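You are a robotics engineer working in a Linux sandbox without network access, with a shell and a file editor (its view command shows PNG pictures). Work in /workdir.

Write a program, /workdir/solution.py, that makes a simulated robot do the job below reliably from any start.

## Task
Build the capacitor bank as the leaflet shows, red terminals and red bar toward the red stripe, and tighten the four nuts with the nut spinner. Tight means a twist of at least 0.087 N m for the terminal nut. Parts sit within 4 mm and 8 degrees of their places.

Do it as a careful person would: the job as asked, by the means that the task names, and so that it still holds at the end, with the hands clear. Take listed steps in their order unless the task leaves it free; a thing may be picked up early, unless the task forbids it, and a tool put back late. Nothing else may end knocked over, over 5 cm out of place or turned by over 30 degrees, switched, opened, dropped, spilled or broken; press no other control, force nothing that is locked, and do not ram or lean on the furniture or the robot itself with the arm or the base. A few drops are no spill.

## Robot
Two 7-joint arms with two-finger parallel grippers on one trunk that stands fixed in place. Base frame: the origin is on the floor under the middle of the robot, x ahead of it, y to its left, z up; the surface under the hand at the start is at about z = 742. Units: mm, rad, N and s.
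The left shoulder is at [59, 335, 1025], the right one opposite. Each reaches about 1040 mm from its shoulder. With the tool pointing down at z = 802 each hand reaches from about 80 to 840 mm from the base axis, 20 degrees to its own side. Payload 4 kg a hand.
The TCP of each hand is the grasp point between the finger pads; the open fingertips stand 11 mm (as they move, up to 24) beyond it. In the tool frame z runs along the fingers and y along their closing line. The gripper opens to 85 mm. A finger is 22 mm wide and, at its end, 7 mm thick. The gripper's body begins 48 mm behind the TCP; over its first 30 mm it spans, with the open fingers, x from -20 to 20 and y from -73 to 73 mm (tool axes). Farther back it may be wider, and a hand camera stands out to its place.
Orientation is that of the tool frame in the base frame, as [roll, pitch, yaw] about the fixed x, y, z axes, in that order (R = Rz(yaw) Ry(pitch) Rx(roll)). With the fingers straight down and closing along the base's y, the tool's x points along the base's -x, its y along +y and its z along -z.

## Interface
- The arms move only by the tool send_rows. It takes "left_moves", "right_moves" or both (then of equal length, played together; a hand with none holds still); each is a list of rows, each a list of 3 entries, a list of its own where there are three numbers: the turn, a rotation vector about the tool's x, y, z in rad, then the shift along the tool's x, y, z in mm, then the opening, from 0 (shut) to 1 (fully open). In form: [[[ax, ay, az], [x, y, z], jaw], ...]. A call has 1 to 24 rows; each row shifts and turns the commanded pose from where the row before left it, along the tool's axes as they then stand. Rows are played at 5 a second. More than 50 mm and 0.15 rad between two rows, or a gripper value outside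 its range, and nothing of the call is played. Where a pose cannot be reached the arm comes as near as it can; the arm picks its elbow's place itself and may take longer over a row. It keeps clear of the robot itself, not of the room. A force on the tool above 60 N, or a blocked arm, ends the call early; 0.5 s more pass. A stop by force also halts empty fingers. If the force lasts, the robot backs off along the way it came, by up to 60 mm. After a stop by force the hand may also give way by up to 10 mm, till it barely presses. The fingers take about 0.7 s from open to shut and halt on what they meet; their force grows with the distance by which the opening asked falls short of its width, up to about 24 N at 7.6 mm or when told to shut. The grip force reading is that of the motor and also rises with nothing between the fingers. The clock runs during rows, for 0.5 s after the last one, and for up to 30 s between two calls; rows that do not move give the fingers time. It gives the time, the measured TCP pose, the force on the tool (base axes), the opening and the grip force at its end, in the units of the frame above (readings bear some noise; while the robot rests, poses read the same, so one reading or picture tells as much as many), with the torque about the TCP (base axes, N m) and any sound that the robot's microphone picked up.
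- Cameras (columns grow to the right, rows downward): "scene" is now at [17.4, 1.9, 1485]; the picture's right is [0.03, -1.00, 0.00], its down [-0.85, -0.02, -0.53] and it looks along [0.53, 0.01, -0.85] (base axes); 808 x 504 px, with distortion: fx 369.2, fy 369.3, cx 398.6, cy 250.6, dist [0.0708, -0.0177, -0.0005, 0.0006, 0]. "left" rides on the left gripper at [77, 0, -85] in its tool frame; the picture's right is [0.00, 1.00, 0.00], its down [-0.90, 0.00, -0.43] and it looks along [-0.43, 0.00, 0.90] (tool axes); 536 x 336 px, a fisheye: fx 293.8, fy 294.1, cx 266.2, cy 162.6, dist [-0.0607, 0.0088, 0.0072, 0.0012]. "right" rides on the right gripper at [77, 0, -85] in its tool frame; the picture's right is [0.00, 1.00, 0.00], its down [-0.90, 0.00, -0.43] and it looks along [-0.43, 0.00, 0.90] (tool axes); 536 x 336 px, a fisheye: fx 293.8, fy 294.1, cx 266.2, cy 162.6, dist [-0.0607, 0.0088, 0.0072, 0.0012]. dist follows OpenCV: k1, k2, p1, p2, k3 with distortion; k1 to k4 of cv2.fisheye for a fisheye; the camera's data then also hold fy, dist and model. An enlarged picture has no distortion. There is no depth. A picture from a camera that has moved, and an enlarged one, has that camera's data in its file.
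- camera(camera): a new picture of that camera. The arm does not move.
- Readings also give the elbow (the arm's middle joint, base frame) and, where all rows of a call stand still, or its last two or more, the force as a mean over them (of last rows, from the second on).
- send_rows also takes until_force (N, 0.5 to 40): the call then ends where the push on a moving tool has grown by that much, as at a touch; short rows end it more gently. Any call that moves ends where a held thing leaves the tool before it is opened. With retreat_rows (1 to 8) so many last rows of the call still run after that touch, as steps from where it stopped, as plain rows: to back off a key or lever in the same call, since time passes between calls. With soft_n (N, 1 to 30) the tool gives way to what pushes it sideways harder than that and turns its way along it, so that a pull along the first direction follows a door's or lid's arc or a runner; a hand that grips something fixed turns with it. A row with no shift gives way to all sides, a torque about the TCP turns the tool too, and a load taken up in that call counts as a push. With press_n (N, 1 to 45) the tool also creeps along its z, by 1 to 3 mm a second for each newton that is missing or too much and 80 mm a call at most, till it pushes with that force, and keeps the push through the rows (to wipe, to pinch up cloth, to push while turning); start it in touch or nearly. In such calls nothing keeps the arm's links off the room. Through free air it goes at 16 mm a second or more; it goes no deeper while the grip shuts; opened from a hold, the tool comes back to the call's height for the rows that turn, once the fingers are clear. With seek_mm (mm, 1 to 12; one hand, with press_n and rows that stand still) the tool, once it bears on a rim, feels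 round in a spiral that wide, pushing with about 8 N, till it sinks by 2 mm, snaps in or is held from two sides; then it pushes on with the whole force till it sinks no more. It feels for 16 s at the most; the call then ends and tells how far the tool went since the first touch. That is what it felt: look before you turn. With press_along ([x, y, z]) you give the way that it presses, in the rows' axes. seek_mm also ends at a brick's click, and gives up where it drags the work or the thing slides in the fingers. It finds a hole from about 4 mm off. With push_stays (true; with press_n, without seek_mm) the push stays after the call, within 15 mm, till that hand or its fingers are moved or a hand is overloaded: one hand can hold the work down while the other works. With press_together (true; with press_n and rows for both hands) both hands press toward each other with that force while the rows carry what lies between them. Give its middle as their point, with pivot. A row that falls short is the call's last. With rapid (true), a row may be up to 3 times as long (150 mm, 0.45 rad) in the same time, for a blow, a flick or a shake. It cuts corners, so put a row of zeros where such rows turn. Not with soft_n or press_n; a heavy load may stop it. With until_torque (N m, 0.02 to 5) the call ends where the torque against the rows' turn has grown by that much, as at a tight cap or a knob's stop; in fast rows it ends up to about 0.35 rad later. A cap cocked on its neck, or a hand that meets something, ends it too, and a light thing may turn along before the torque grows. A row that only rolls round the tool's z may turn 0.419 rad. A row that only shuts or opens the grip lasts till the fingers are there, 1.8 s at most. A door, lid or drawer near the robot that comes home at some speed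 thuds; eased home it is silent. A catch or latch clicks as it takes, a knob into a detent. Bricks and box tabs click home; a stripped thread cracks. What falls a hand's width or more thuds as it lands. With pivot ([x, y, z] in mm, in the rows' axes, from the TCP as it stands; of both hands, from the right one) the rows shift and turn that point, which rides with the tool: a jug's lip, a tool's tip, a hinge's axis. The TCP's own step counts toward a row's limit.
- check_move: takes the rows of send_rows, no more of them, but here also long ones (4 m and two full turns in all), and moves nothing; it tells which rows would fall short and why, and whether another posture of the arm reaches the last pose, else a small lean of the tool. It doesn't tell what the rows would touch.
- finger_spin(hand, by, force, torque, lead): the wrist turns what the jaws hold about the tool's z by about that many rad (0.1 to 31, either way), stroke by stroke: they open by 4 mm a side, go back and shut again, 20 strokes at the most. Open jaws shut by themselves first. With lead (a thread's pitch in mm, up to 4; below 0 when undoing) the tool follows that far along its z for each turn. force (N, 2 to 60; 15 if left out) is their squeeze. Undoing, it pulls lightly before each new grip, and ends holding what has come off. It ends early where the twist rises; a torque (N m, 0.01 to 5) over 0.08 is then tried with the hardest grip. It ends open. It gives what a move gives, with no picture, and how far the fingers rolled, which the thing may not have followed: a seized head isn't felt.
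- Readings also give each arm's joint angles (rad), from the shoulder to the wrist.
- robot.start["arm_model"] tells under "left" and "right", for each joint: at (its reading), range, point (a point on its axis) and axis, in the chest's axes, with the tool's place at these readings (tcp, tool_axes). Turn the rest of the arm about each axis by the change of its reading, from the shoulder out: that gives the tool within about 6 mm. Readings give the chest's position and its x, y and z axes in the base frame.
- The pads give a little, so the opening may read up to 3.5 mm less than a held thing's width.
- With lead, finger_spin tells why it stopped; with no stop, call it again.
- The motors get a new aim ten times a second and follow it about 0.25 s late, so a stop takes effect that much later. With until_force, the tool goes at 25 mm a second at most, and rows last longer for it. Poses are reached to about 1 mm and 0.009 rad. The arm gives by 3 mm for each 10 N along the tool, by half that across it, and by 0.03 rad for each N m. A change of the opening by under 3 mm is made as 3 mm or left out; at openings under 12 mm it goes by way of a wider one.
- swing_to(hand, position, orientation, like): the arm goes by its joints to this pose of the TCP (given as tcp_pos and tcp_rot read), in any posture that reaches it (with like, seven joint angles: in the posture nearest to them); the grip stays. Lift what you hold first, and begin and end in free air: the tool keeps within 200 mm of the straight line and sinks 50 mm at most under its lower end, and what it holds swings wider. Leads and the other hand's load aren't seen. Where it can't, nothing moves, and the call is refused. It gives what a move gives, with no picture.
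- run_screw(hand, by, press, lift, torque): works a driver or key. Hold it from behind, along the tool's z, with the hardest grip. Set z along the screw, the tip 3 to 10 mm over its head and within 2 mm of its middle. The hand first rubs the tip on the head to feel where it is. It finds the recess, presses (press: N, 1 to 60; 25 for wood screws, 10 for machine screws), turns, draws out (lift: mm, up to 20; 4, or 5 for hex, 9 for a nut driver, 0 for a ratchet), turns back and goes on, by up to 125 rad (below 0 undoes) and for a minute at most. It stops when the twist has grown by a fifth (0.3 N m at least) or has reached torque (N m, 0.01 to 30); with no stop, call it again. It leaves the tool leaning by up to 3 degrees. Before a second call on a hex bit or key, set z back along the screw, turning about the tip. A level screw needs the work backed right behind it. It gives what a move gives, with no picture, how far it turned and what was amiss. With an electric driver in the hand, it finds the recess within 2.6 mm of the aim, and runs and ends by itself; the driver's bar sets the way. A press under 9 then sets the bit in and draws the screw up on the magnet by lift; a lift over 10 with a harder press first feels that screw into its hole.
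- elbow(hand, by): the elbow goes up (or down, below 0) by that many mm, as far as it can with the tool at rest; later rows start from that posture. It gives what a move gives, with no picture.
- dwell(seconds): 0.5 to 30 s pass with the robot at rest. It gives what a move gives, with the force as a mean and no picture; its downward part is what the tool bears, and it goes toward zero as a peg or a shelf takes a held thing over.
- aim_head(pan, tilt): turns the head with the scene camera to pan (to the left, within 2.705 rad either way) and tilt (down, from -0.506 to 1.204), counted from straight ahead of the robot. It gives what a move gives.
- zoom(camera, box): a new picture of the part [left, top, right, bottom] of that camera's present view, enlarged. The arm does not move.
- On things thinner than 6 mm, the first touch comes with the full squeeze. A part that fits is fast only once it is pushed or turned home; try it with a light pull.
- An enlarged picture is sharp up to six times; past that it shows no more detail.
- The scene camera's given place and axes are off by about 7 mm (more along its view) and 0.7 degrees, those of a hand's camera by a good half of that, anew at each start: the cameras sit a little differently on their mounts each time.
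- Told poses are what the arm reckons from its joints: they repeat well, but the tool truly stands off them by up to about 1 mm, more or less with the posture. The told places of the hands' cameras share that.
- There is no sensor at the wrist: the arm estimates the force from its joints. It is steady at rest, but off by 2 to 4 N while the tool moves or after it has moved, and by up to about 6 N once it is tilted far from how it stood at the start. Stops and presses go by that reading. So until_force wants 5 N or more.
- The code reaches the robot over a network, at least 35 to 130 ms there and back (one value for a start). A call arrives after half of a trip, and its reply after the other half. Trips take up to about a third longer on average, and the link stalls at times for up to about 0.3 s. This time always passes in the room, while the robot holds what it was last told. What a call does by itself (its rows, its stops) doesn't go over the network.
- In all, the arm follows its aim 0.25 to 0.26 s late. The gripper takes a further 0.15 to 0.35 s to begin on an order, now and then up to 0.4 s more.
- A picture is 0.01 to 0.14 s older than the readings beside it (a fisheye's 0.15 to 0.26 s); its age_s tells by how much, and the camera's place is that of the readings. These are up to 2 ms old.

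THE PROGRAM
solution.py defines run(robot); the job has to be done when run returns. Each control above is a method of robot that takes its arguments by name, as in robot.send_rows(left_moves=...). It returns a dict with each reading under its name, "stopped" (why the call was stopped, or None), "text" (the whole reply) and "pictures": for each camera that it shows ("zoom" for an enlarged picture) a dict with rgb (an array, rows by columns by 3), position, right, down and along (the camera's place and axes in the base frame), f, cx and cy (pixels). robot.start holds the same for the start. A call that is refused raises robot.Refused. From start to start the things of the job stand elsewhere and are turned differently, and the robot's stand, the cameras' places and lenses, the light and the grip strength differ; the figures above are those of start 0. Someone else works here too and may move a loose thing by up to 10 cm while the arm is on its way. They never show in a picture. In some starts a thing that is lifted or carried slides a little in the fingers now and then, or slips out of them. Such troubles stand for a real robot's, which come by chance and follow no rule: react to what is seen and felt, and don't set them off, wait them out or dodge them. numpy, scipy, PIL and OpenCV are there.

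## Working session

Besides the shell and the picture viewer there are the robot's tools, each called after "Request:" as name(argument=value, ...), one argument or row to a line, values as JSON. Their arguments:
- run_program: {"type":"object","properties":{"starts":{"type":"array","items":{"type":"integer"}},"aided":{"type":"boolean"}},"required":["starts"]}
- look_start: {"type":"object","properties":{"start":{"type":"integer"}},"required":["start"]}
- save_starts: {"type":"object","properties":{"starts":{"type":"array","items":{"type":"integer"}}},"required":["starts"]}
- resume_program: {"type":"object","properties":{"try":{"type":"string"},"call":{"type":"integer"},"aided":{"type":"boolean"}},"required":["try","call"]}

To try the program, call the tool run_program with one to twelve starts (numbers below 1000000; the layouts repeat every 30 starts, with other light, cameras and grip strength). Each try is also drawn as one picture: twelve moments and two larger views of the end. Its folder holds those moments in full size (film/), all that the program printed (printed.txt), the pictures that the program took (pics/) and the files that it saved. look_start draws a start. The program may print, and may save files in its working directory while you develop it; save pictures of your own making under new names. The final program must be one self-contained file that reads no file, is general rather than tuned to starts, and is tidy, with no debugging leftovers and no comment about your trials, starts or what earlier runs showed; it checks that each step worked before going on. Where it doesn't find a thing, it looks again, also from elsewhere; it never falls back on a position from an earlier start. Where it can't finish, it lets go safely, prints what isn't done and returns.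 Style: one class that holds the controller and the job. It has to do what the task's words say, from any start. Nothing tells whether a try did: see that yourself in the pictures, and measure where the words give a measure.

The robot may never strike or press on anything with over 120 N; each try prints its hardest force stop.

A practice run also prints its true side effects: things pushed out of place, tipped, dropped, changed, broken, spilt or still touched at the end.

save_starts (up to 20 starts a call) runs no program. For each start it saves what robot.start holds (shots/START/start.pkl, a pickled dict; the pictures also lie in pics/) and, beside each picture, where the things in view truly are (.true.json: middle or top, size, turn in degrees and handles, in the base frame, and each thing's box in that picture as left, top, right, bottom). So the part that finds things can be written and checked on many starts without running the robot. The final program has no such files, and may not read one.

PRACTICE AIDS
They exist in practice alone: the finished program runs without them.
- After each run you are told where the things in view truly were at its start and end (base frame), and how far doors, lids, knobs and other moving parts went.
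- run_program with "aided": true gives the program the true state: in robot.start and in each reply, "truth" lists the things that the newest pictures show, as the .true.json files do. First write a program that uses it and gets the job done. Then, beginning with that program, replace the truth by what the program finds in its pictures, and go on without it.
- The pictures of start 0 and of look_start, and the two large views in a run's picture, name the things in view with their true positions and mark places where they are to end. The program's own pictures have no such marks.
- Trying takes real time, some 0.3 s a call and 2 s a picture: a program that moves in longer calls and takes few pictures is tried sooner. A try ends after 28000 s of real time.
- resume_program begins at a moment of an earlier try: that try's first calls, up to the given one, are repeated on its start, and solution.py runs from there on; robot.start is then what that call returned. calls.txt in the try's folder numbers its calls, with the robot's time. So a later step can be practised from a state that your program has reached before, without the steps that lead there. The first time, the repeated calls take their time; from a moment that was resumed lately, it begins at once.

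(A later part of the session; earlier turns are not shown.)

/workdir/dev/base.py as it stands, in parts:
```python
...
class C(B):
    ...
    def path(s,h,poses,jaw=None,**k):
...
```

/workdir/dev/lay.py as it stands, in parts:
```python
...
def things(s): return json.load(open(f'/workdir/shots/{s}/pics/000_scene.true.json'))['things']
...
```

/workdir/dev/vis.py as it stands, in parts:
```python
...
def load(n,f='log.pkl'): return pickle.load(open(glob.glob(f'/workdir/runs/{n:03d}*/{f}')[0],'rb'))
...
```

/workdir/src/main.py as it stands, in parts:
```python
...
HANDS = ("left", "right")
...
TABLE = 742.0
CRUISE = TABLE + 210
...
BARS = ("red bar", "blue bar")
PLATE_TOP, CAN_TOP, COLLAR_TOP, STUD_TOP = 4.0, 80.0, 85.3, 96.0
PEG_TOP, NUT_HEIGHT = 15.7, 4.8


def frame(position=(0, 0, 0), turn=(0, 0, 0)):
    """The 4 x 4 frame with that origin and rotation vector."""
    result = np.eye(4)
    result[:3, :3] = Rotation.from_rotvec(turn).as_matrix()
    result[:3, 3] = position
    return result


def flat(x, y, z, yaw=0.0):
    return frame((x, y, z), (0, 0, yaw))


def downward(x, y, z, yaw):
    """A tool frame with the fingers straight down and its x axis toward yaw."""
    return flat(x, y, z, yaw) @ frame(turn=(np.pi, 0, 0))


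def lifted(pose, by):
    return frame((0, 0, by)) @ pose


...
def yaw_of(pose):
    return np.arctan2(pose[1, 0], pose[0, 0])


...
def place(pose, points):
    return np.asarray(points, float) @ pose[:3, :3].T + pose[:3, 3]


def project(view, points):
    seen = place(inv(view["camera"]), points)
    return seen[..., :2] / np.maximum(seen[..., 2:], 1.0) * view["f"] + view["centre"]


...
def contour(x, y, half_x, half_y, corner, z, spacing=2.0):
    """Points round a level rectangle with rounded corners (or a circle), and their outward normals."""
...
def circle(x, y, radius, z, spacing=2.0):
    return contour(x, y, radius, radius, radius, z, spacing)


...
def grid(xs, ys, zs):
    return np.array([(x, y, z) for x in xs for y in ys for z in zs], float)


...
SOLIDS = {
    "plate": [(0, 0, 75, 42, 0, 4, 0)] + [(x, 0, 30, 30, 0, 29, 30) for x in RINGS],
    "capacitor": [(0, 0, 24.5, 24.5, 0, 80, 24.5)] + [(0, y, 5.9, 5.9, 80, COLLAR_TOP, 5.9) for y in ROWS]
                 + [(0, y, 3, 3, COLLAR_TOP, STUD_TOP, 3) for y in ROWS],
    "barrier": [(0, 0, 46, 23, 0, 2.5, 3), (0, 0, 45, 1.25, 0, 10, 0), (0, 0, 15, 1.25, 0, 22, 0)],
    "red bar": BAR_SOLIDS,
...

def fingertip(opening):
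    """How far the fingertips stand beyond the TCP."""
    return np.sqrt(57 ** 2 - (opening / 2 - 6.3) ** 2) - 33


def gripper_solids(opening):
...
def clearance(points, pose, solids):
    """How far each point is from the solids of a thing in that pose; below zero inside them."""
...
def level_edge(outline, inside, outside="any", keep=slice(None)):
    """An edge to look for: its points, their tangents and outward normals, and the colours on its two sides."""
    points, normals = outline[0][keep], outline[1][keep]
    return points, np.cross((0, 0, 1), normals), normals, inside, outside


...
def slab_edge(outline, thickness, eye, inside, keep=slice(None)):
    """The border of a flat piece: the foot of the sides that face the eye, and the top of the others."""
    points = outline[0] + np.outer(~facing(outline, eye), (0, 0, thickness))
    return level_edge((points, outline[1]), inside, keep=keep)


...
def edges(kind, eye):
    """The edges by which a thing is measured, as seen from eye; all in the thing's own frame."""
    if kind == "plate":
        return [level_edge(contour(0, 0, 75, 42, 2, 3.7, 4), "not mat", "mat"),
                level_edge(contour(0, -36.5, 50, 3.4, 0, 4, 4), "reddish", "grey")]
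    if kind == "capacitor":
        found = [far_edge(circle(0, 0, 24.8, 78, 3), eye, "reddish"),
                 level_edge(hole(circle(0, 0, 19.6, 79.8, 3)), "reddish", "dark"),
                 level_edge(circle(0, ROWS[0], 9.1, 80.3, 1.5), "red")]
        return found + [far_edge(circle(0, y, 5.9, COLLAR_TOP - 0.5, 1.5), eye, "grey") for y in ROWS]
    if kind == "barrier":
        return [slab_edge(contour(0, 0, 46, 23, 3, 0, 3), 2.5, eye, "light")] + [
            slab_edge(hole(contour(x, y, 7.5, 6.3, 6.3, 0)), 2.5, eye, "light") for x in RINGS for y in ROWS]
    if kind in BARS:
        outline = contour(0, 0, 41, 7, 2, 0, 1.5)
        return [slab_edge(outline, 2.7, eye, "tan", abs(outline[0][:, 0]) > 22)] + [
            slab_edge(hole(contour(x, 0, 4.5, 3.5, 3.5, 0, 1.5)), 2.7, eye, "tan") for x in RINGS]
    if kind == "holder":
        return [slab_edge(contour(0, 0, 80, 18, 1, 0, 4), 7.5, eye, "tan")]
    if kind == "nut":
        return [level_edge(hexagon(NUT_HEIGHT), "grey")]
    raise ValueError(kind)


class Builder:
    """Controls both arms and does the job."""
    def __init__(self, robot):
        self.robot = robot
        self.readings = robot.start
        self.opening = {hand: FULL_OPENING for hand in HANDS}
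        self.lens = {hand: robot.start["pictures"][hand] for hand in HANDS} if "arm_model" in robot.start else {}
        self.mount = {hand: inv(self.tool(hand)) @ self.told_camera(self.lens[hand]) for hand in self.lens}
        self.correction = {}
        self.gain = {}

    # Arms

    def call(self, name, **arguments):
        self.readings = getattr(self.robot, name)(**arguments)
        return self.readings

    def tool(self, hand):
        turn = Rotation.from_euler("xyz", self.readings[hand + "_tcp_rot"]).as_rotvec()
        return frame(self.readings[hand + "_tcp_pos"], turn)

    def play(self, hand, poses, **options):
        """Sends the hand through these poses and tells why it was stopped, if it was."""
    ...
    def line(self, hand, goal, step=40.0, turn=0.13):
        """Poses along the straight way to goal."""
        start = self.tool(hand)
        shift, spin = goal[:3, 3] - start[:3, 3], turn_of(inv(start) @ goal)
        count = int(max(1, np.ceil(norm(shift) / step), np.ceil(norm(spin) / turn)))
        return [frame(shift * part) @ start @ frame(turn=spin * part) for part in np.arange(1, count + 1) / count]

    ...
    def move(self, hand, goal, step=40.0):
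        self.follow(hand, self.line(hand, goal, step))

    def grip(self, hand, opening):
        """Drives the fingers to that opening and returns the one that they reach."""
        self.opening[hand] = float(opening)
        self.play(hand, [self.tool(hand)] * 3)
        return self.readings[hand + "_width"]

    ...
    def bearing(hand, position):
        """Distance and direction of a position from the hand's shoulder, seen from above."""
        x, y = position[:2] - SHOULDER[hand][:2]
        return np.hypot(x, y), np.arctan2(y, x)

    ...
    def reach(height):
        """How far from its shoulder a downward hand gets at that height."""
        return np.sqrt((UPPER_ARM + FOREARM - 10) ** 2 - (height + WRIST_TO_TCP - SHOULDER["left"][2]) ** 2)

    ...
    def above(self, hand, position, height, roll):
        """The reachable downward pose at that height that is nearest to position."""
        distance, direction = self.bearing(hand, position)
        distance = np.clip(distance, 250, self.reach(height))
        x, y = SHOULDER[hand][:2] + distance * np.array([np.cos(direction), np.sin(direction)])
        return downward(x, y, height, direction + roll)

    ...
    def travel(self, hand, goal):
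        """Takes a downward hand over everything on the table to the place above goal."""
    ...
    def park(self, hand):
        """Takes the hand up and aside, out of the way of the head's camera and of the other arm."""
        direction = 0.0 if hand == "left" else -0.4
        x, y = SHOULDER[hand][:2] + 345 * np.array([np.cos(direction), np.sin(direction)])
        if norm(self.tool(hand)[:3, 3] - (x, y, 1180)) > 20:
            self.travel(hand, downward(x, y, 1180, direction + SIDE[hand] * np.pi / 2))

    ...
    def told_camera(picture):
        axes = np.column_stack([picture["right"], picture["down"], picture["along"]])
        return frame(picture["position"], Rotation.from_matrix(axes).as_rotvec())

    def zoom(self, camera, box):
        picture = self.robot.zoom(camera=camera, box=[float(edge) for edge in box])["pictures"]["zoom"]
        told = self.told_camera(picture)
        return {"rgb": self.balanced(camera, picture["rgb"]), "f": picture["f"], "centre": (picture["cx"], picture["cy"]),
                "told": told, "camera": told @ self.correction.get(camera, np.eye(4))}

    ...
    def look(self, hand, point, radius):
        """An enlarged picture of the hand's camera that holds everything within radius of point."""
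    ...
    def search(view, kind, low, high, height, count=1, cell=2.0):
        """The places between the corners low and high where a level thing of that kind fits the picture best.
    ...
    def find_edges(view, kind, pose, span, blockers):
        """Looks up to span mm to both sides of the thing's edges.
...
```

View /tmp/a.png

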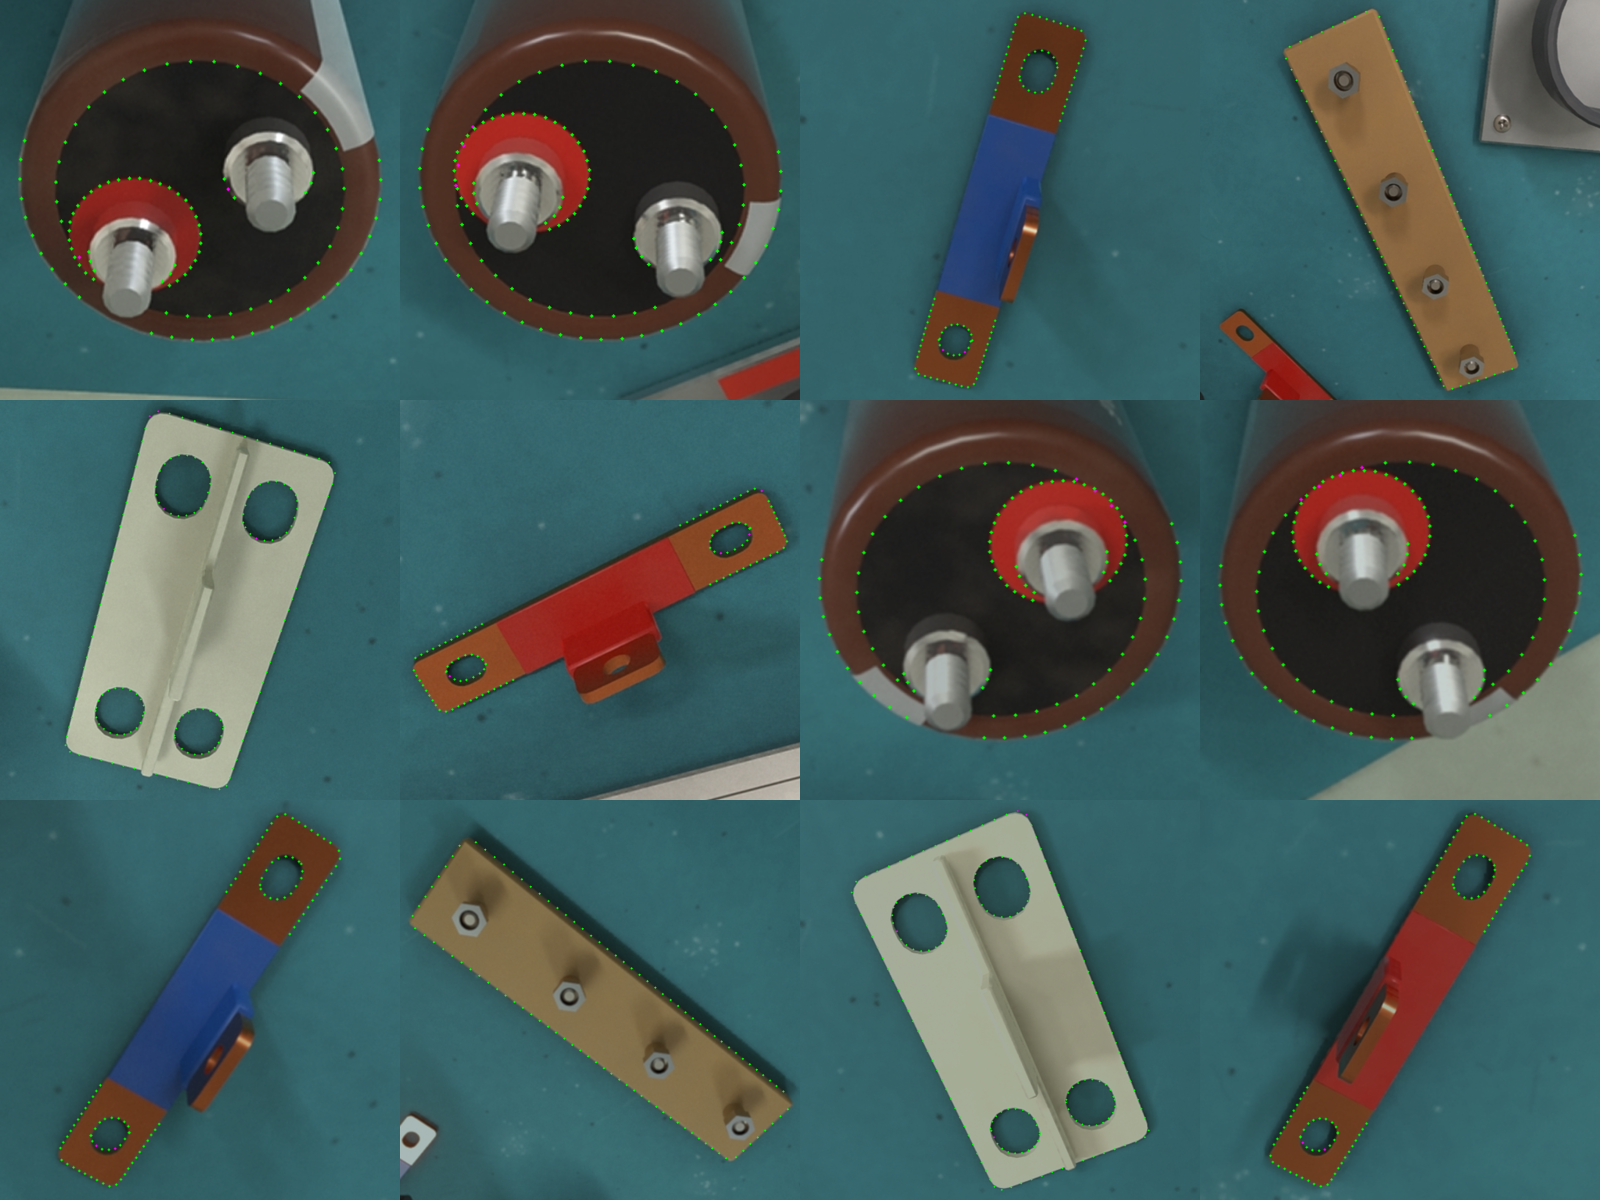

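```bash
cd /workdir; python3 - <<'E'
s=open('src/main.py').read()
s=s.replace('''        return [slab_edge(outline, 2.7, eye, "tan", abs(outline[0][:, 0]) > 22)] + [
''','''        return [slab_edge(outline, 2.7, eye, "tan", abs(outline[0][:, 0]) > 22),
                level_edge(contour(0, -5.7, 8.5, 1.25, 0, 27, 1.2), "tan")] + [
''')
s=s.replace('''

def fingertip(opening):''','''
# How each kind is taken: the point between the fingertips, its width there, the opening to come with,
# and the yaws that the tool may have, all in the thing's own frame.
GRIPS = {
    "capacitor": ((0, 0, 54), 50, 70, np.radians([0, 180, 25, -25, 155, -155])),
    "barrier": ((0, 0, 9), 2.5, 20, np.radians([0, 180])),
    "red bar": ((0, -5.7, 16), 2.5, 16, np.radians([0, 180])),
    "blue bar": ((0, -5.7, 16), 2.5, 16, np.radians([0, 180])),
    "nut": ((0, 0, 0.3), 10, 20, np.radians(np.arange(30, 360, 60))),
    "spinner": ((0, 0, -10), 27, 50, np.radians([0])),
}


def kind_of(name):
    return name.rstrip(" 1234")


def top_of(kind):
    return max(solid[5] for solid in SOLIDS[kind])


def radius_of(kind):
    return max(np.hypot(abs(x) + half_x - corner, abs(y) + half_y - corner) + corner
               for x, y, half_x, half_y, _, _, corner in SOLIDS[kind])


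def grasp_on(kind, yaw):
    """The tool's frame in the frame of the thing that it holds."""
    (x, y, z), width, _, _ = GRIPS[kind]
    return downward(x, y, z + fingertip(width), yaw)


def fingertip(opening):''')
s=s.replace('''        self.gain = {}
''','''        self.gain = {}
        self.level = {hand: TABLE for hand in HANDS}
        self.things = {}
        self.mounted = []
        self.held = {}
        self.overview = None
''')
s=s.replace('''    def grip(self, hand, opening):''','''    def settle(self, hand, goal, within=0.25):
        """Moves to goal and corrects what the arm misses sideways."""
        for _ in range(4):
            self.move(hand, goal, 25)
            if norm((self.tool(hand) - goal)[:2, 3]) < within:
                return

    def lower(self, hand, goal, force=8.0):
        """Goes gently to goal, or until it touches something, and tells how many mm short it ended."""
        self.play(hand, self.line(hand, goal, 4), until_force=force)
        return self.tool(hand)[2, 3] - goal[2, 3]

    def grip(self, hand, opening):''')
s+='''
    # Finding things

    def loose(self):
        """The things that lie on the mat."""
        in_hand = [name for name, _ in self.held.values()]
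        return [name for name in LOOSE if name not in self.mounted + in_hand]

    def obstacles(self, *but):
        in_hand = [name for name, _ in self.held.values()]
        return [(pose, SOLIDS[kind_of(name)]) for name, pose in self.things.items() if name not in list(but) + in_hand]

    def vacant(self, pose, *but):
        """Whether no other thing is known to stand in that place."""
        return all(clearance(pose[:3, 3] + (0, 0, 2), *obstacle) > 0 for obstacle in self.obstacles(*but))

    def survey(self):
        """Looks over the mat with the head's camera and notes where the loose things lie."""
        for hand in HANDS:
            self.park(hand)
        self.call("aim_head", pan=0.0, tilt=1.0)
        lens = self.lens["scene"]
        box = np.tile([lens["cx"], lens["cy"]], 2) + lens["f"] * np.array([-0.62, -0.45, 0.62, 0.33])
        self.overview = self.zoom("scene", box)
        names = self.loose()
        for name in names:
            self.things.pop(name, None)
        for name in names:
            kind = kind_of(name)
            for score, pose in self.search(self.overview, kind, (200, -460), (860, 400), TABLE + REST.get(kind, 0), 5):
                if score > 0.45 and self.vacant(pose):
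                    self.things[name] = pose
                    break

    def measure(self, hand, name, view, slack=2.0):
        """Refines the pose of a thing that lies about where it is noted; tells whether it is there."""
        kind, guess = kind_of(name), self.things[name]
        blockers = [(self.things[other], SOLIDS[kind_of(other)]) for other in self.mounted if other != name]
        spread = (slack, slack, 0.5 if hand in self.correction else 6, 0, 0, slack / radius_of(kind))
        guesses = [guess, guess @ flat(0, 0, 0, np.pi)] if kind in BARS and name not in self.mounted else [guess]
        spans = [span for span in (6, 4, 2.5, 1.5, 1, 0.7) if span <= max(1.6 * slack, 1.5)]
        pose, agreement, _ = max((self.fit([view], kind, start, spread, spans, blockers) for start in guesses),
                                 key=lambda result: result[1])
        if agreement > 0.55:
            self.things[name] = pose
        return agreement > 0.55

    def sight(self, hand, name, position):
        """Looks with the hand's camera for a loose thing at or near position."""
        kind = kind_of(name)
        roll = np.clip(self.roll(hand, self.tool(hand)), -2.5, 2.5)
        self.travel(hand, self.above(hand, position, CRUISE, roll))
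        view = self.look(hand, np.r_[position[:2], TABLE], 200)
        places = self.search(view, kind, position[:2] - 125, position[:2] + 125, self.level[hand] + REST.get(kind, 0), 3)
        for score, pose in places:
            self.things[name] = pose
            if score > 0.55 and self.vacant(pose, *self.loose()[1:]) and self.measure(hand, name, view, 4):
                return hand in self.correction or self.calibrate(hand, name)
        del self.things[name]
        return False

    def calibrate(self, hand, name):
        """Finds how the hand's camera sits on its mount by looking at one thing from several poses."""
        kind, pose = kind_of(name), self.things[name]
        middle = place(pose, (0, 0, CAN_TOP if kind == "capacitor" else 0))
        first = 1.6 * np.sign(self.roll(hand, self.tool(hand)))
        views = []
        for roll, height, tilts in ((first, 1000, [0]), (0, CRUISE, [0.35, -0.35]), (-first, 890, [0])):
            station = self.above(hand, middle, height, roll)
            self.travel(hand, station)
            for tilt in tilts:
                self.move(hand, station @ frame(turn=(tilt, 0, 0)))
                views.append(self.look(hand, middle, radius_of(kind) + 25))
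            self.move(hand, station)
        pose, agreement, change = self.fit(views, kind, pose, (10, 10, 10, 0, 0, 0.05), (14, 10, 7, 4, 2, 1, 0.7, 0.7),
                                           camera_spread=(5, 5, 5, 0.01, 0.01, 0.01))
        if agreement < 0.7:
            return False
        self.correction[hand], self.things[name] = change, pose
        self.level[hand] = pose[2, 3] - REST.get(kind, 0)
        return True

    def nearer_hand(self, position):
        return min(HANDS, key=lambda hand: self.bearing(hand, position)[0] - 120 * (hand == "left"))

    def use(self, hand):
        self.park(HANDS[hand == "left"])

    def find(self, name, hand=None):
        """Locates a loose thing: where it was last seen, else from the head, else by sweeping the mat."""
        for attempt in range(3):
            if attempt or name not in self.things:
                self.survey()
            if name in self.things:
                position = self.things[name][:3, 3]
                seeker = hand or self.nearer_hand(position)
                self.use(seeker)
                if self.sight(seeker, name, position):
                    return seeker
        for position in grid([330, 500, 650], [220, 40, -140, -320], [TABLE]):
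            seeker = self.nearer_hand(position)
            self.use(seeker)
            if self.sight(seeker, name, position):
                return seeker
        raise RuntimeError(f"the {name} is nowhere to be seen")

    # Handling things

    def room(self, tool, opening, *but):
        """How much room the gripper has to the things around it in that pose."""
        points = np.vstack([grid(np.linspace(x - half_x, x + half_x, 3), np.linspace(y - half_y, y + half_y, 2 + int(half_y / 6)),
                                 np.linspace(bottom, top, 4))
                            for x, y, half_x, half_y, bottom, top, corner in gripper_solids(opening) if not corner])
        return min(clearance(place(tool, points), *obstacle).min() for obstacle in self.obstacles(*but))

    def ease(self, hand, tool, opening, *but):
        """How well the hand can work in that pose: below zero it cannot, and one is as good as it gets."""
        distance = self.bearing(hand, tool[:3, 3])[0]
        return min(1, (self.reach(tool[2, 3] + 30) - distance) / 40, (distance - 215) / 40,
                   (2.95 - abs(self.roll(hand, tool))) / 0.4, self.room(tool, opening, *but) / 15)

    def plan(self, name, seats):
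        """The best hand, grasp and seat for taking a thing to one of these seats, and how good they are."""
        kind = kind_of(name)
        _, width, opening, yaws = GRIPS[kind]
        options = []
        for hand in HANDS:
            for rank, yaw in enumerate(yaws):
                grasp = grasp_on(kind, yaw)
                taking = self.ease(hand, self.things[name] @ grasp, opening, name)
                for seat in seats:
                    ease = min(taking, self.ease(hand, seat @ grasp, width, name, *self.mounted))
                    turning = abs(self.roll(hand, self.things[name] @ grasp) - self.roll(hand, seat @ grasp))
                    merit = min(ease, 0.7) + 0.3 * (hand in self.correction) - 0.03 * rank - 0.02 * turning if ease > 0 else ease - 1
                    options.append((merit, ease, hand, grasp, seat))
        return max(options, key=lambda option: option[0])[1:]

    def pick(self, hand, name, grasp):
        """Takes a thing that has just been found; tells whether it is in the hand."""
        kind = kind_of(name)
        (_, _, depth), width, opening, _ = GRIPS[kind]
        over = top_of(kind) - depth + 8
        self.opening[hand] = opening
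        self.travel(hand, self.things[name] @ grasp)
        self.move(hand, lifted(self.things[name] @ grasp, over + 20))
        middle = place(self.things[name], (0, 0, CAN_TOP if kind == "capacitor" else 0))
        if not self.measure(hand, name, self.look(hand, middle, radius_of(kind) + 12)):
            return False
        goal = self.things[name] @ grasp
        self.settle(hand, lifted(goal, over), 0.5)
        if self.lower(hand, goal) < 1.5:
            self.settle(hand, goal, 0.4)
            if width - 4.5 < self.grip(hand, 0) < width + 2:
                self.held[hand] = name, inv(grasp)
                self.move(hand, lifted(self.tool(hand), over + 10), 15)
                return True
            self.grip(hand, opening)
        self.move(hand, lifted(self.tool(hand), over + 10))
        return False

    def check_hold(self, hand):
        """Measures how the held thing sits in the fingers; tells whether it is still there."""
        name, hold = self.held[hand]
        kind = kind_of(name)
        middle = (0, 0, CAN_TOP if kind == "capacitor" else 0)
        view = self.look(hand, place(self.tool(hand) @ hold, middle), radius_of(kind) + 10)
        pose, agreement, _ = self.fit([view], kind, self.tool(hand) @ hold, (1.5, 1.5, 1.5, 0.002, 0.01, 0.03))
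        if agreement > 0.5:
            self.held[hand] = name, inv(self.tool(hand)) @ pose
        return agreement > 0.5

    def let_go(self, hand, opening, rise=40):
        name, hold = self.held.pop(hand)
        self.things[name] = self.tool(hand) @ hold
        self.grip(hand, opening)
        self.move(hand, lifted(self.tool(hand), rise), 15)
'''
s=s.replace('''self.lens = {hand: robot.start["pictures"][hand] for hand in HANDS} if "arm_model" in robot.start else {}
        self.mount = {hand: inv(self.tool(hand)) @ self.told_camera(self.lens[hand]) for hand in self.lens}''','''self.lens = robot.start["pictures"]
        self.mount = {hand: inv(self.tool(hand)) @ self.told_camera(self.lens[hand]) for hand in HANDS}''')
s=s.replace('PEG_TOP, NUT_HEIGHT = 15.7, 4.8\n','''PEG_TOP, NUT_HEIGHT = 15.7, 4.8
LOOSE = ("leaflet", "plate", "holder", "spinner", "barrier", "red bar", "blue bar", "capacitor 1", "capacitor 2")
REST = {"spinner": 14.5}
''')
open('src/main.py','w').write(s)
E
cat > dev/hook.py <<'E'


import pickle,time,traceback,os,glob,sys
np.set_printoptions(precision=2,suppress=True,linewidth=220)
class Spy:
    def __init__(s,r,n=0): s._r=r;s.start=r.start;s.Refused=r.Refused;s.n=n;s.t=0
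    def __getattr__(s,k):
        f=getattr(s._r,k)
        def g(**a):
            r=f(**a);s.n+=1;s.t=r.get('t',s.t)
            if r.get('stopped') or k in('finger_spin','run_screw') or any(x in a for x in('press_n','until_torque')):
                print(f'   [{s.n}] {k}',{x:y for x,y in a.items() if 'moves' not in x},'=>',[l for l in r['text'].split('\n') if not l.startswith(('left_','right_','t:','chest','head'))])
            return r
        return g
def P6(T): return '(%.1f %.1f %.1f | %.1f %.1f %.1f)'%(*T[:3,3],*np.degrees(Rotation.from_matrix(T[:3,:3]).as_euler('xyz')))
def overlay(v,kind,pose,blockers=(),sc=2):
    P,px,n,c=Builder.find_edges(v,kind,pose,0.7,list(blockers)+v.get('gripper',[]))
    im=cv2.resize(np.clip(v['rgb'][...,::-1]*100,0,255).astype(np.uint8),None,fx=sc,fy=sc,interpolation=cv2.INTER_CUBIC)
    u=project(v,place(pose,P));m=abs(((u-px)*n).sum(1))
    for a,cc,mm in zip(u,c,m): cv2.circle(im,tuple(int(x) for x in np.round((a+.5)*sc-.5)),2,(0,255,0) if cc>.3 and mm<.45 else (255,0,255),-1)
    return cv2.resize(im,None,fx=1/sc,fy=1/sc,interpolation=cv2.INTER_AREA)
def slim(v): return {k:(x.astype(np.float16) if k=='rgb' else x) for k,x in v.items() if k not in('maps','smooth')}
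_fit=Builder.fit
def fit(self,views,kind,guess,spread,spans=(4,2,1,.7),blockers=(),camera_spread=(0,)*6):
    r=_fit(self,views,kind,guess,spread,spans,blockers,camera_spread);n=self.robot.n
    who=sys._getframe(1).f_code.co_name
    print(f'   [{n}] fit {kind} q={r[1]:.2f} {P6(r[0])} d={P6(inv(guess)@r[0])}'+(f' mount {P6(r[2])}' if any(camera_spread) else ''))
    tag=f'f{n:04d}_{kind.replace(" ","")}'
    while os.path.exists(tag+'.jpg'): tag+='b'
    v=dict(views[-1],camera=views[-1]['camera']@r[2])
    cv2.imwrite(tag+'.jpg',overlay(v,kind,r[0],blockers))
    if SAVEFITS: pickle.dump(([slim(v) for v in views],kind,guess,spread,spans,blockers,camera_spread,r),open(tag+'.pkl','wb'))
    return r
Builder.fit=fit
def trace(name):
    f=getattr(Builder,name)
    def g(self,*a,**k):
        d=lambda x:P6(x) if isinstance(x,np.ndarray) and x.shape==(4,4) else '%.2f'%x if isinstance(x,float) else '['+', '.join(map(d,x))+']' if isinstance(x,(tuple,list)) else str(x)
        r=f(self,*a,**k);h=a[0] if a and isinstance(a[0],str) and a[0] in HANDS else None
        print(f'[{self.robot.n} t{self.robot.t:.0f}] {name}',*[d(x) for x in a if not isinstance(x,dict)],'->',d(r),*(['F',self.readings[h+'_force'],'w',self.readings[h+'_width']] if h and name in('lower','grip') else []))
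        return r
    setattr(Builder,name,g)
for _n in('survey','sight','calibrate','plan','pick','lower','grip','check_hold','let_go'):
    if hasattr(Builder,_n): trace(_n)
SAVEFITS=True
def mark(b,tag=''):
    b.call('dwell',seconds=.5)
    d={k:v for k,v in b.__dict__.items() if k not in('robot','readings')}
    if d.get('overview'): d['overview']=slim(d['overview'])
    pickle.dump(d,open(f'state{b.robot.n}.pkl','wb'));print(f'=== MARK {tag} call {b.robot.n} t {b.robot.t}')
def begin(robot,resume=None):
    if 'arm_model' in robot.start: return Builder(Spy(robot))
    run_,n=resume
    b=Builder.__new__(Builder);b.__dict__.update(pickle.load(open(glob.glob(f'/workdir/runs/{run_}*/state{n}.pkl')[0],'rb')))
    if b.overview: b.overview['rgb']=b.overview['rgb'].astype(np.float32)
    b.robot=Spy(robot,n);b.readings=robot.start;return b
def snap(b,cam,tag,point=None,radius=60):
    v=b.look(cam,point,radius) if cam in HANDS else b.zoom('scene',point)
    cv2.imwrite(f's{b.robot.n:04d}_{tag}.png',np.clip(v['rgb'][...,::-1]*100,0,255).astype(np.uint8));pickle.dump(slim(v),open(f's{b.robot.n:04d}_{tag}.pkl','wb'));return v
def scenebox(b,P,w=70):
    u=project(b.overview,P);L=b.lens['scene'];c=(u-b.overview['centre'])/b.overview['f'];c=c*(1+.07*(c@c))*L['f']+[L['cx'],L['cy']]
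    return [c[0]-w,c[1]-w*.62,c[0]+w,c[1]+w*.62]
E
cat > dev/x1.py <<'E'
def install(b,name,seats_of,entry,opening):
    b.find(name)
    ease,hand,grasp,seat=b.plan(name,seats_of());k=[np.allclose(s,seat) for s in seats_of()].index(True)
    if hand not in b.correction: b.find('plate',hand)
    b.use(hand)
    assert b.pick(hand,name,grasp)
    b.check_hold(hand)
    goal=seats_of()[k]@grasp
    b.travel(hand,goal@frame((-50,0,0)))
    v=b.look(hand,b.things['plate'][:3,3]+[0,0,50*(kind_of(name)!='capacitor')],95);v['gripper'].append((b.tool(hand)@b.held[hand][1],SOLIDS[kind_of(name)]))
    for n in (['plate'] if 'capa' in name else ['plate','capacitor 1','capacitor 2'] if name=='barrier' else ['plate','barrier']): b.measure(hand,n,v)
    seat=seats_of()[k]
    b.move(hand,lifted(seat@grasp,max(entry+8,CRUISE-(seat@grasp)[2,3])));b.move(hand,lifted(seat@grasp,entry+8))
    b.check_hold(hand)
    goal=seat@inv(b.held[hand][1])
    b.settle(hand,lifted(goal,entry+2));print('settled',P6(inv(lifted(goal,entry+2))@b.tool(hand)))
    b.lower(hand,lifted(goal,-3));print('seat err',P6(inv(seat)@b.tool(hand)@b.held[hand][1]))
    b.let_go(hand,opening);b.mounted.append(name);b.things[name]=seat
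    b.measure(hand,name,b.look(hand,seat[:3,3]+[0,0,80*('capa' in name)],60))
    print('rel plate',P6(inv(b.things['plate'])@b.things[name]))
    mark(b,name);return hand
def run(robot):
    b=begin(robot)
    try:
        b.survey();b.find('plate');mark(b,'plate')
        P=lambda:b.things['plate']
        install(b,'capacitor 1',lambda:[P()@flat(-31,0,4)],25,62)
        install(b,'capacitor 2',lambda:[P()@flat(31,0,4)],25,62)
        def mid():
            a,c=(b.things[f'capacitor {i}'][:3,3] for i in(1,2));m=(a+c)/2
            return flat(m[0],m[1],P()[2,3]+84,np.arctan2(*(c-a)[1::-1]))
        install(b,'barrier',lambda:[mid(),mid()@flat(0,0,0,np.pi)],16,14)
        def bar(r):
            B=b.things['barrier'];B=B@flat(0,0,0,np.pi*(np.cos(yaw_of(B)-yaw_of(P()))<0))
            return [B@flat(0,0,5.3,np.pi*r)@flat(0,-11,0)]
        install(b,'red bar',lambda:bar(0),10.7,10)
        h=install(b,'blue bar',lambda:bar(1),10.7,10)
        snap(b,h,'bank',P()[:3,3]+[0,0,90],60)
    except Exception: traceback.print_exc(file=sys.stdout)
E
cat > mk.sh <<'E'
#!/bin/bash
cd /workdir; cat src/main.py dev/hook.py dev/$1.py > solution.py; python3 -m py_compile solution.py && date
E
chmod +x mk.sh; ./mk.sh x1
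```

```text
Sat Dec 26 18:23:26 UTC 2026
```

Request:
run_program(
  starts=[43],
  aided=true,
)

```text
start 43: the program ran to its end; ended at 425 s after 252 calls; force stops 0; side effects: none; picture: runs/009_start43/film.png
truly, at the start (base frame, mm): capacitor clamp plate middle [434.0, 52.0, 756.0], turned -93.0 degrees; brown stud capacitor middle [418.0, 186.0, 790.0], turned 77.0 degrees; brown stud capacitor middle [463.0, -147.0, 790.0], turned -149.0 degrees; cream insulating barrier middle [293.0, 33.0, 753.0], turned 124.0 degrees; red bus bar middle [586.0, -70.0, 755.0], turned 146.0 degrees; blue bus bar middle [396.0, -147.0, 755.0], turned 79.0 degrees; terminal nut middle [539.0, 168.0, 760.0], turned -79.0 degrees; terminal nut middle [547.0, 127.0, 760.0], turned -79.0 degrees; terminal nut middle [555.0, 86.0, 760.0], turned -79.0 degrees; terminal nut middle [563.0, 44.0, 760.0], turned -79.0 degrees; wooden peg holder middle [551.0, 106.0, 752.0], turned -79.0 degrees; nut spinner middle [506.0, -262.0, 757.0], turned 13.0 degrees; capacitor bank leaflet middle [756.0, 58.0, 874.0], turned -94.0 degrees; yellow test lead middle [395.0, -423.0, 744.0]; green test lead middle [285.0, -423.0, 744.0]
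truly, at the end (base frame, mm): capacitor clamp plate middle [434.0, 51.0, 756.0], turned -93.0 degrees; brown stud capacitor middle [433.0, 20.0, 795.0], turned -94.0 degrees; brown stud capacitor middle [436.0, 82.0, 795.0], turned -94.0 degrees; cream insulating barrier middle [435.0, 51.0, 838.0], turned 87.0 degrees; red bus bar middle [424.0, 51.0, 846.0], turned -93.0 degrees; blue bus bar middle [446.0, 51.0, 846.0], turned 87.0 degrees; terminal nut middle [539.0, 168.0, 760.0], turned -79.0 degrees; terminal nut middle [547.0, 127.0, 760.0], turned -79.0 degrees; terminal nut middle [555.0, 86.0, 760.0], turned -79.0 degrees; terminal nut middle [563.0, 44.0, 760.0], turned -79.0 degrees; wooden peg holder middle [551.0, 106.0, 752.0], turned -79.0 degrees; capacitor bank leaflet middle [756.0, 58.0, 874.0], turned -94.0 degrees; nut spinner middle [506.0, -262.0, 757.0], turned 13.0 degrees
heck_hold right -> True
   [199] fit plate q=0.76 (433.6 50.8 742.0 | 0.0 0.0 -92.8) d=(0.9 -0.4 0.0 | 0.0 0.0 -0.1)
   [199] fit barrier q=0.92 (434.6 50.1 828.5 | 0.0 0.0 87.7) d=(0.2 0.2 0.9 | 0.0 0.0 0.1)
   [203] fit red bar q=1.00 (422.5 50.2 852.7 | 0.0 0.1 -92.1) d=(0.7 -1.1 -0.5 | 0.0 0.0 0.5)
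[203 t367] check_hold right -> True
settled (0.4 0.2 -0.6 | -0.4 0.4 0.3)
[208 t372] lower right (419.3 51.3 869.9 | 180.0 -0.1 -92.8) -> 2.54 F [-4.7, -0.9, 5.3] w 2.5
seat err (-0.2 0.2 -0.5 | -0.1 -0.0 0.1)
[209 t374] grip right 10 -> 10.10 F [-1.8, 0.3, -0.5] w 10.1
[210 t375] let_go right 10 -> None
   [212] fit red bar q=0.90 (424.1 50.9 833.3 | 0.0 0.0 -93.1) d=(-0.4 0.5 -0.4 | 0.0 0.0 -0.7)
rel plate (0.4 -9.5 91.3 | 0.0 0.0 -0.2)
=== MARK red bar call 213 t 377.1
   [217] fit blue bar q=0.75 (396.0 -147.5 742.6 | 0.0 0.0 -100.7) d=(-1.6 0.7 -0.2 | 0.0 0.0 -0.7)
   [217] fit blue bar q=0.83 (395.9 -147.5 742.5 | 0.0 0.0 79.3) d=(1.6 -0.6 -0.3 | 0.0 0.0 -0.7)
[217 t382] sight right blue bar [ 394. -150.  742.] -> True
[217 t382] plan blue bar [(445.6 49.7 833.8 | 0.0 0.0 87.7)] -> [1, right, (0.0 -5.7 39.8 | 180.0 0.0 0.0), (445.6 49.7 833.8 | 0.0 0.0 87.7)]
   [222] fit blue bar q=0.91 (395.9 -147.7 742.0 | 0.0 0.0 79.3) d=(-0.2 -0.1 -0.5 | 0.0 0.0 0.0)
   [222] fit blue bar q=0.77 (396.0 -147.7 742.0 | 0.0 0.0 -100.6) d=(0.1 0.2 -0.5 | 0.0 0.0 0.1)
[225 t400] lower right (401.5 -148.7 781.8 | 180.0 0.0 79.3) -> 0.55 F [-1.9, -1.0, -0.3] w 16.0
[229 t404] grip right 0 -> 2.50 F [-0.6, 0.1, 0.1] w 2.5
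[230 t404] pick right blue bar (0.0 -5.7 39.8 | 180.0 0.0 0.0) -> True
   [232] fit blue bar q=0.94 (395.4 -148.1 772.1 | 0.1 -0.1 79.1) d=(-0.1 -0.3 1.4 | 0.0 -0.0 -0.0)
[232 t406] check_hold right -> True
   [236] fit plate q=0.85 (434.3 51.6 741.1 | 0.0 0.0 -92.9) d=(-0.8 0.7 -0.9 | 0.0 0.0 -0.0)
   [236] fit barrier q=0.91 (435.3 50.5 828.6 | 0.0 0.0 87.0) d=(0.5 -0.6 0.1 | 0.0 0.0 -0.7)
   [240] fit blue bar q=0.94 (447.3 50.6 854.3 | 0.1 -0.3 87.3) d=(0.3 -0.1 -0.6 | 0.0 -0.1 0.2)
[240 t414] check_hold right -> True
settled (-0.1 0.4 -0.7 | 0.1 0.3 -0.2)
[245 t418] lower right (451.5 49.5 869.8 | 180.0 0.1 86.8) -> 2.44 F [-2.0, -1.4, 4.9] w 2.5
seat err (0.8 -0.3 -0.6 | -0.0 0.0 -0.1)
[246 t420] grip right 10 -> 10.10 F [-1.2, 0.0, 0.2] w 10.1
[247 t421] let_go right 10 -> None
   [249] fit blue bar q=0.95 (445.9 50.5 833.3 | 0.0 0.0 86.5) d=(0.5 0.4 -0.6 | 0.0 0.0 -0.4)
rel plate (0.5 11.6 92.2 | 0.0 0.0 179.4)
=== MARK blue bar call 250 t 423.7
```

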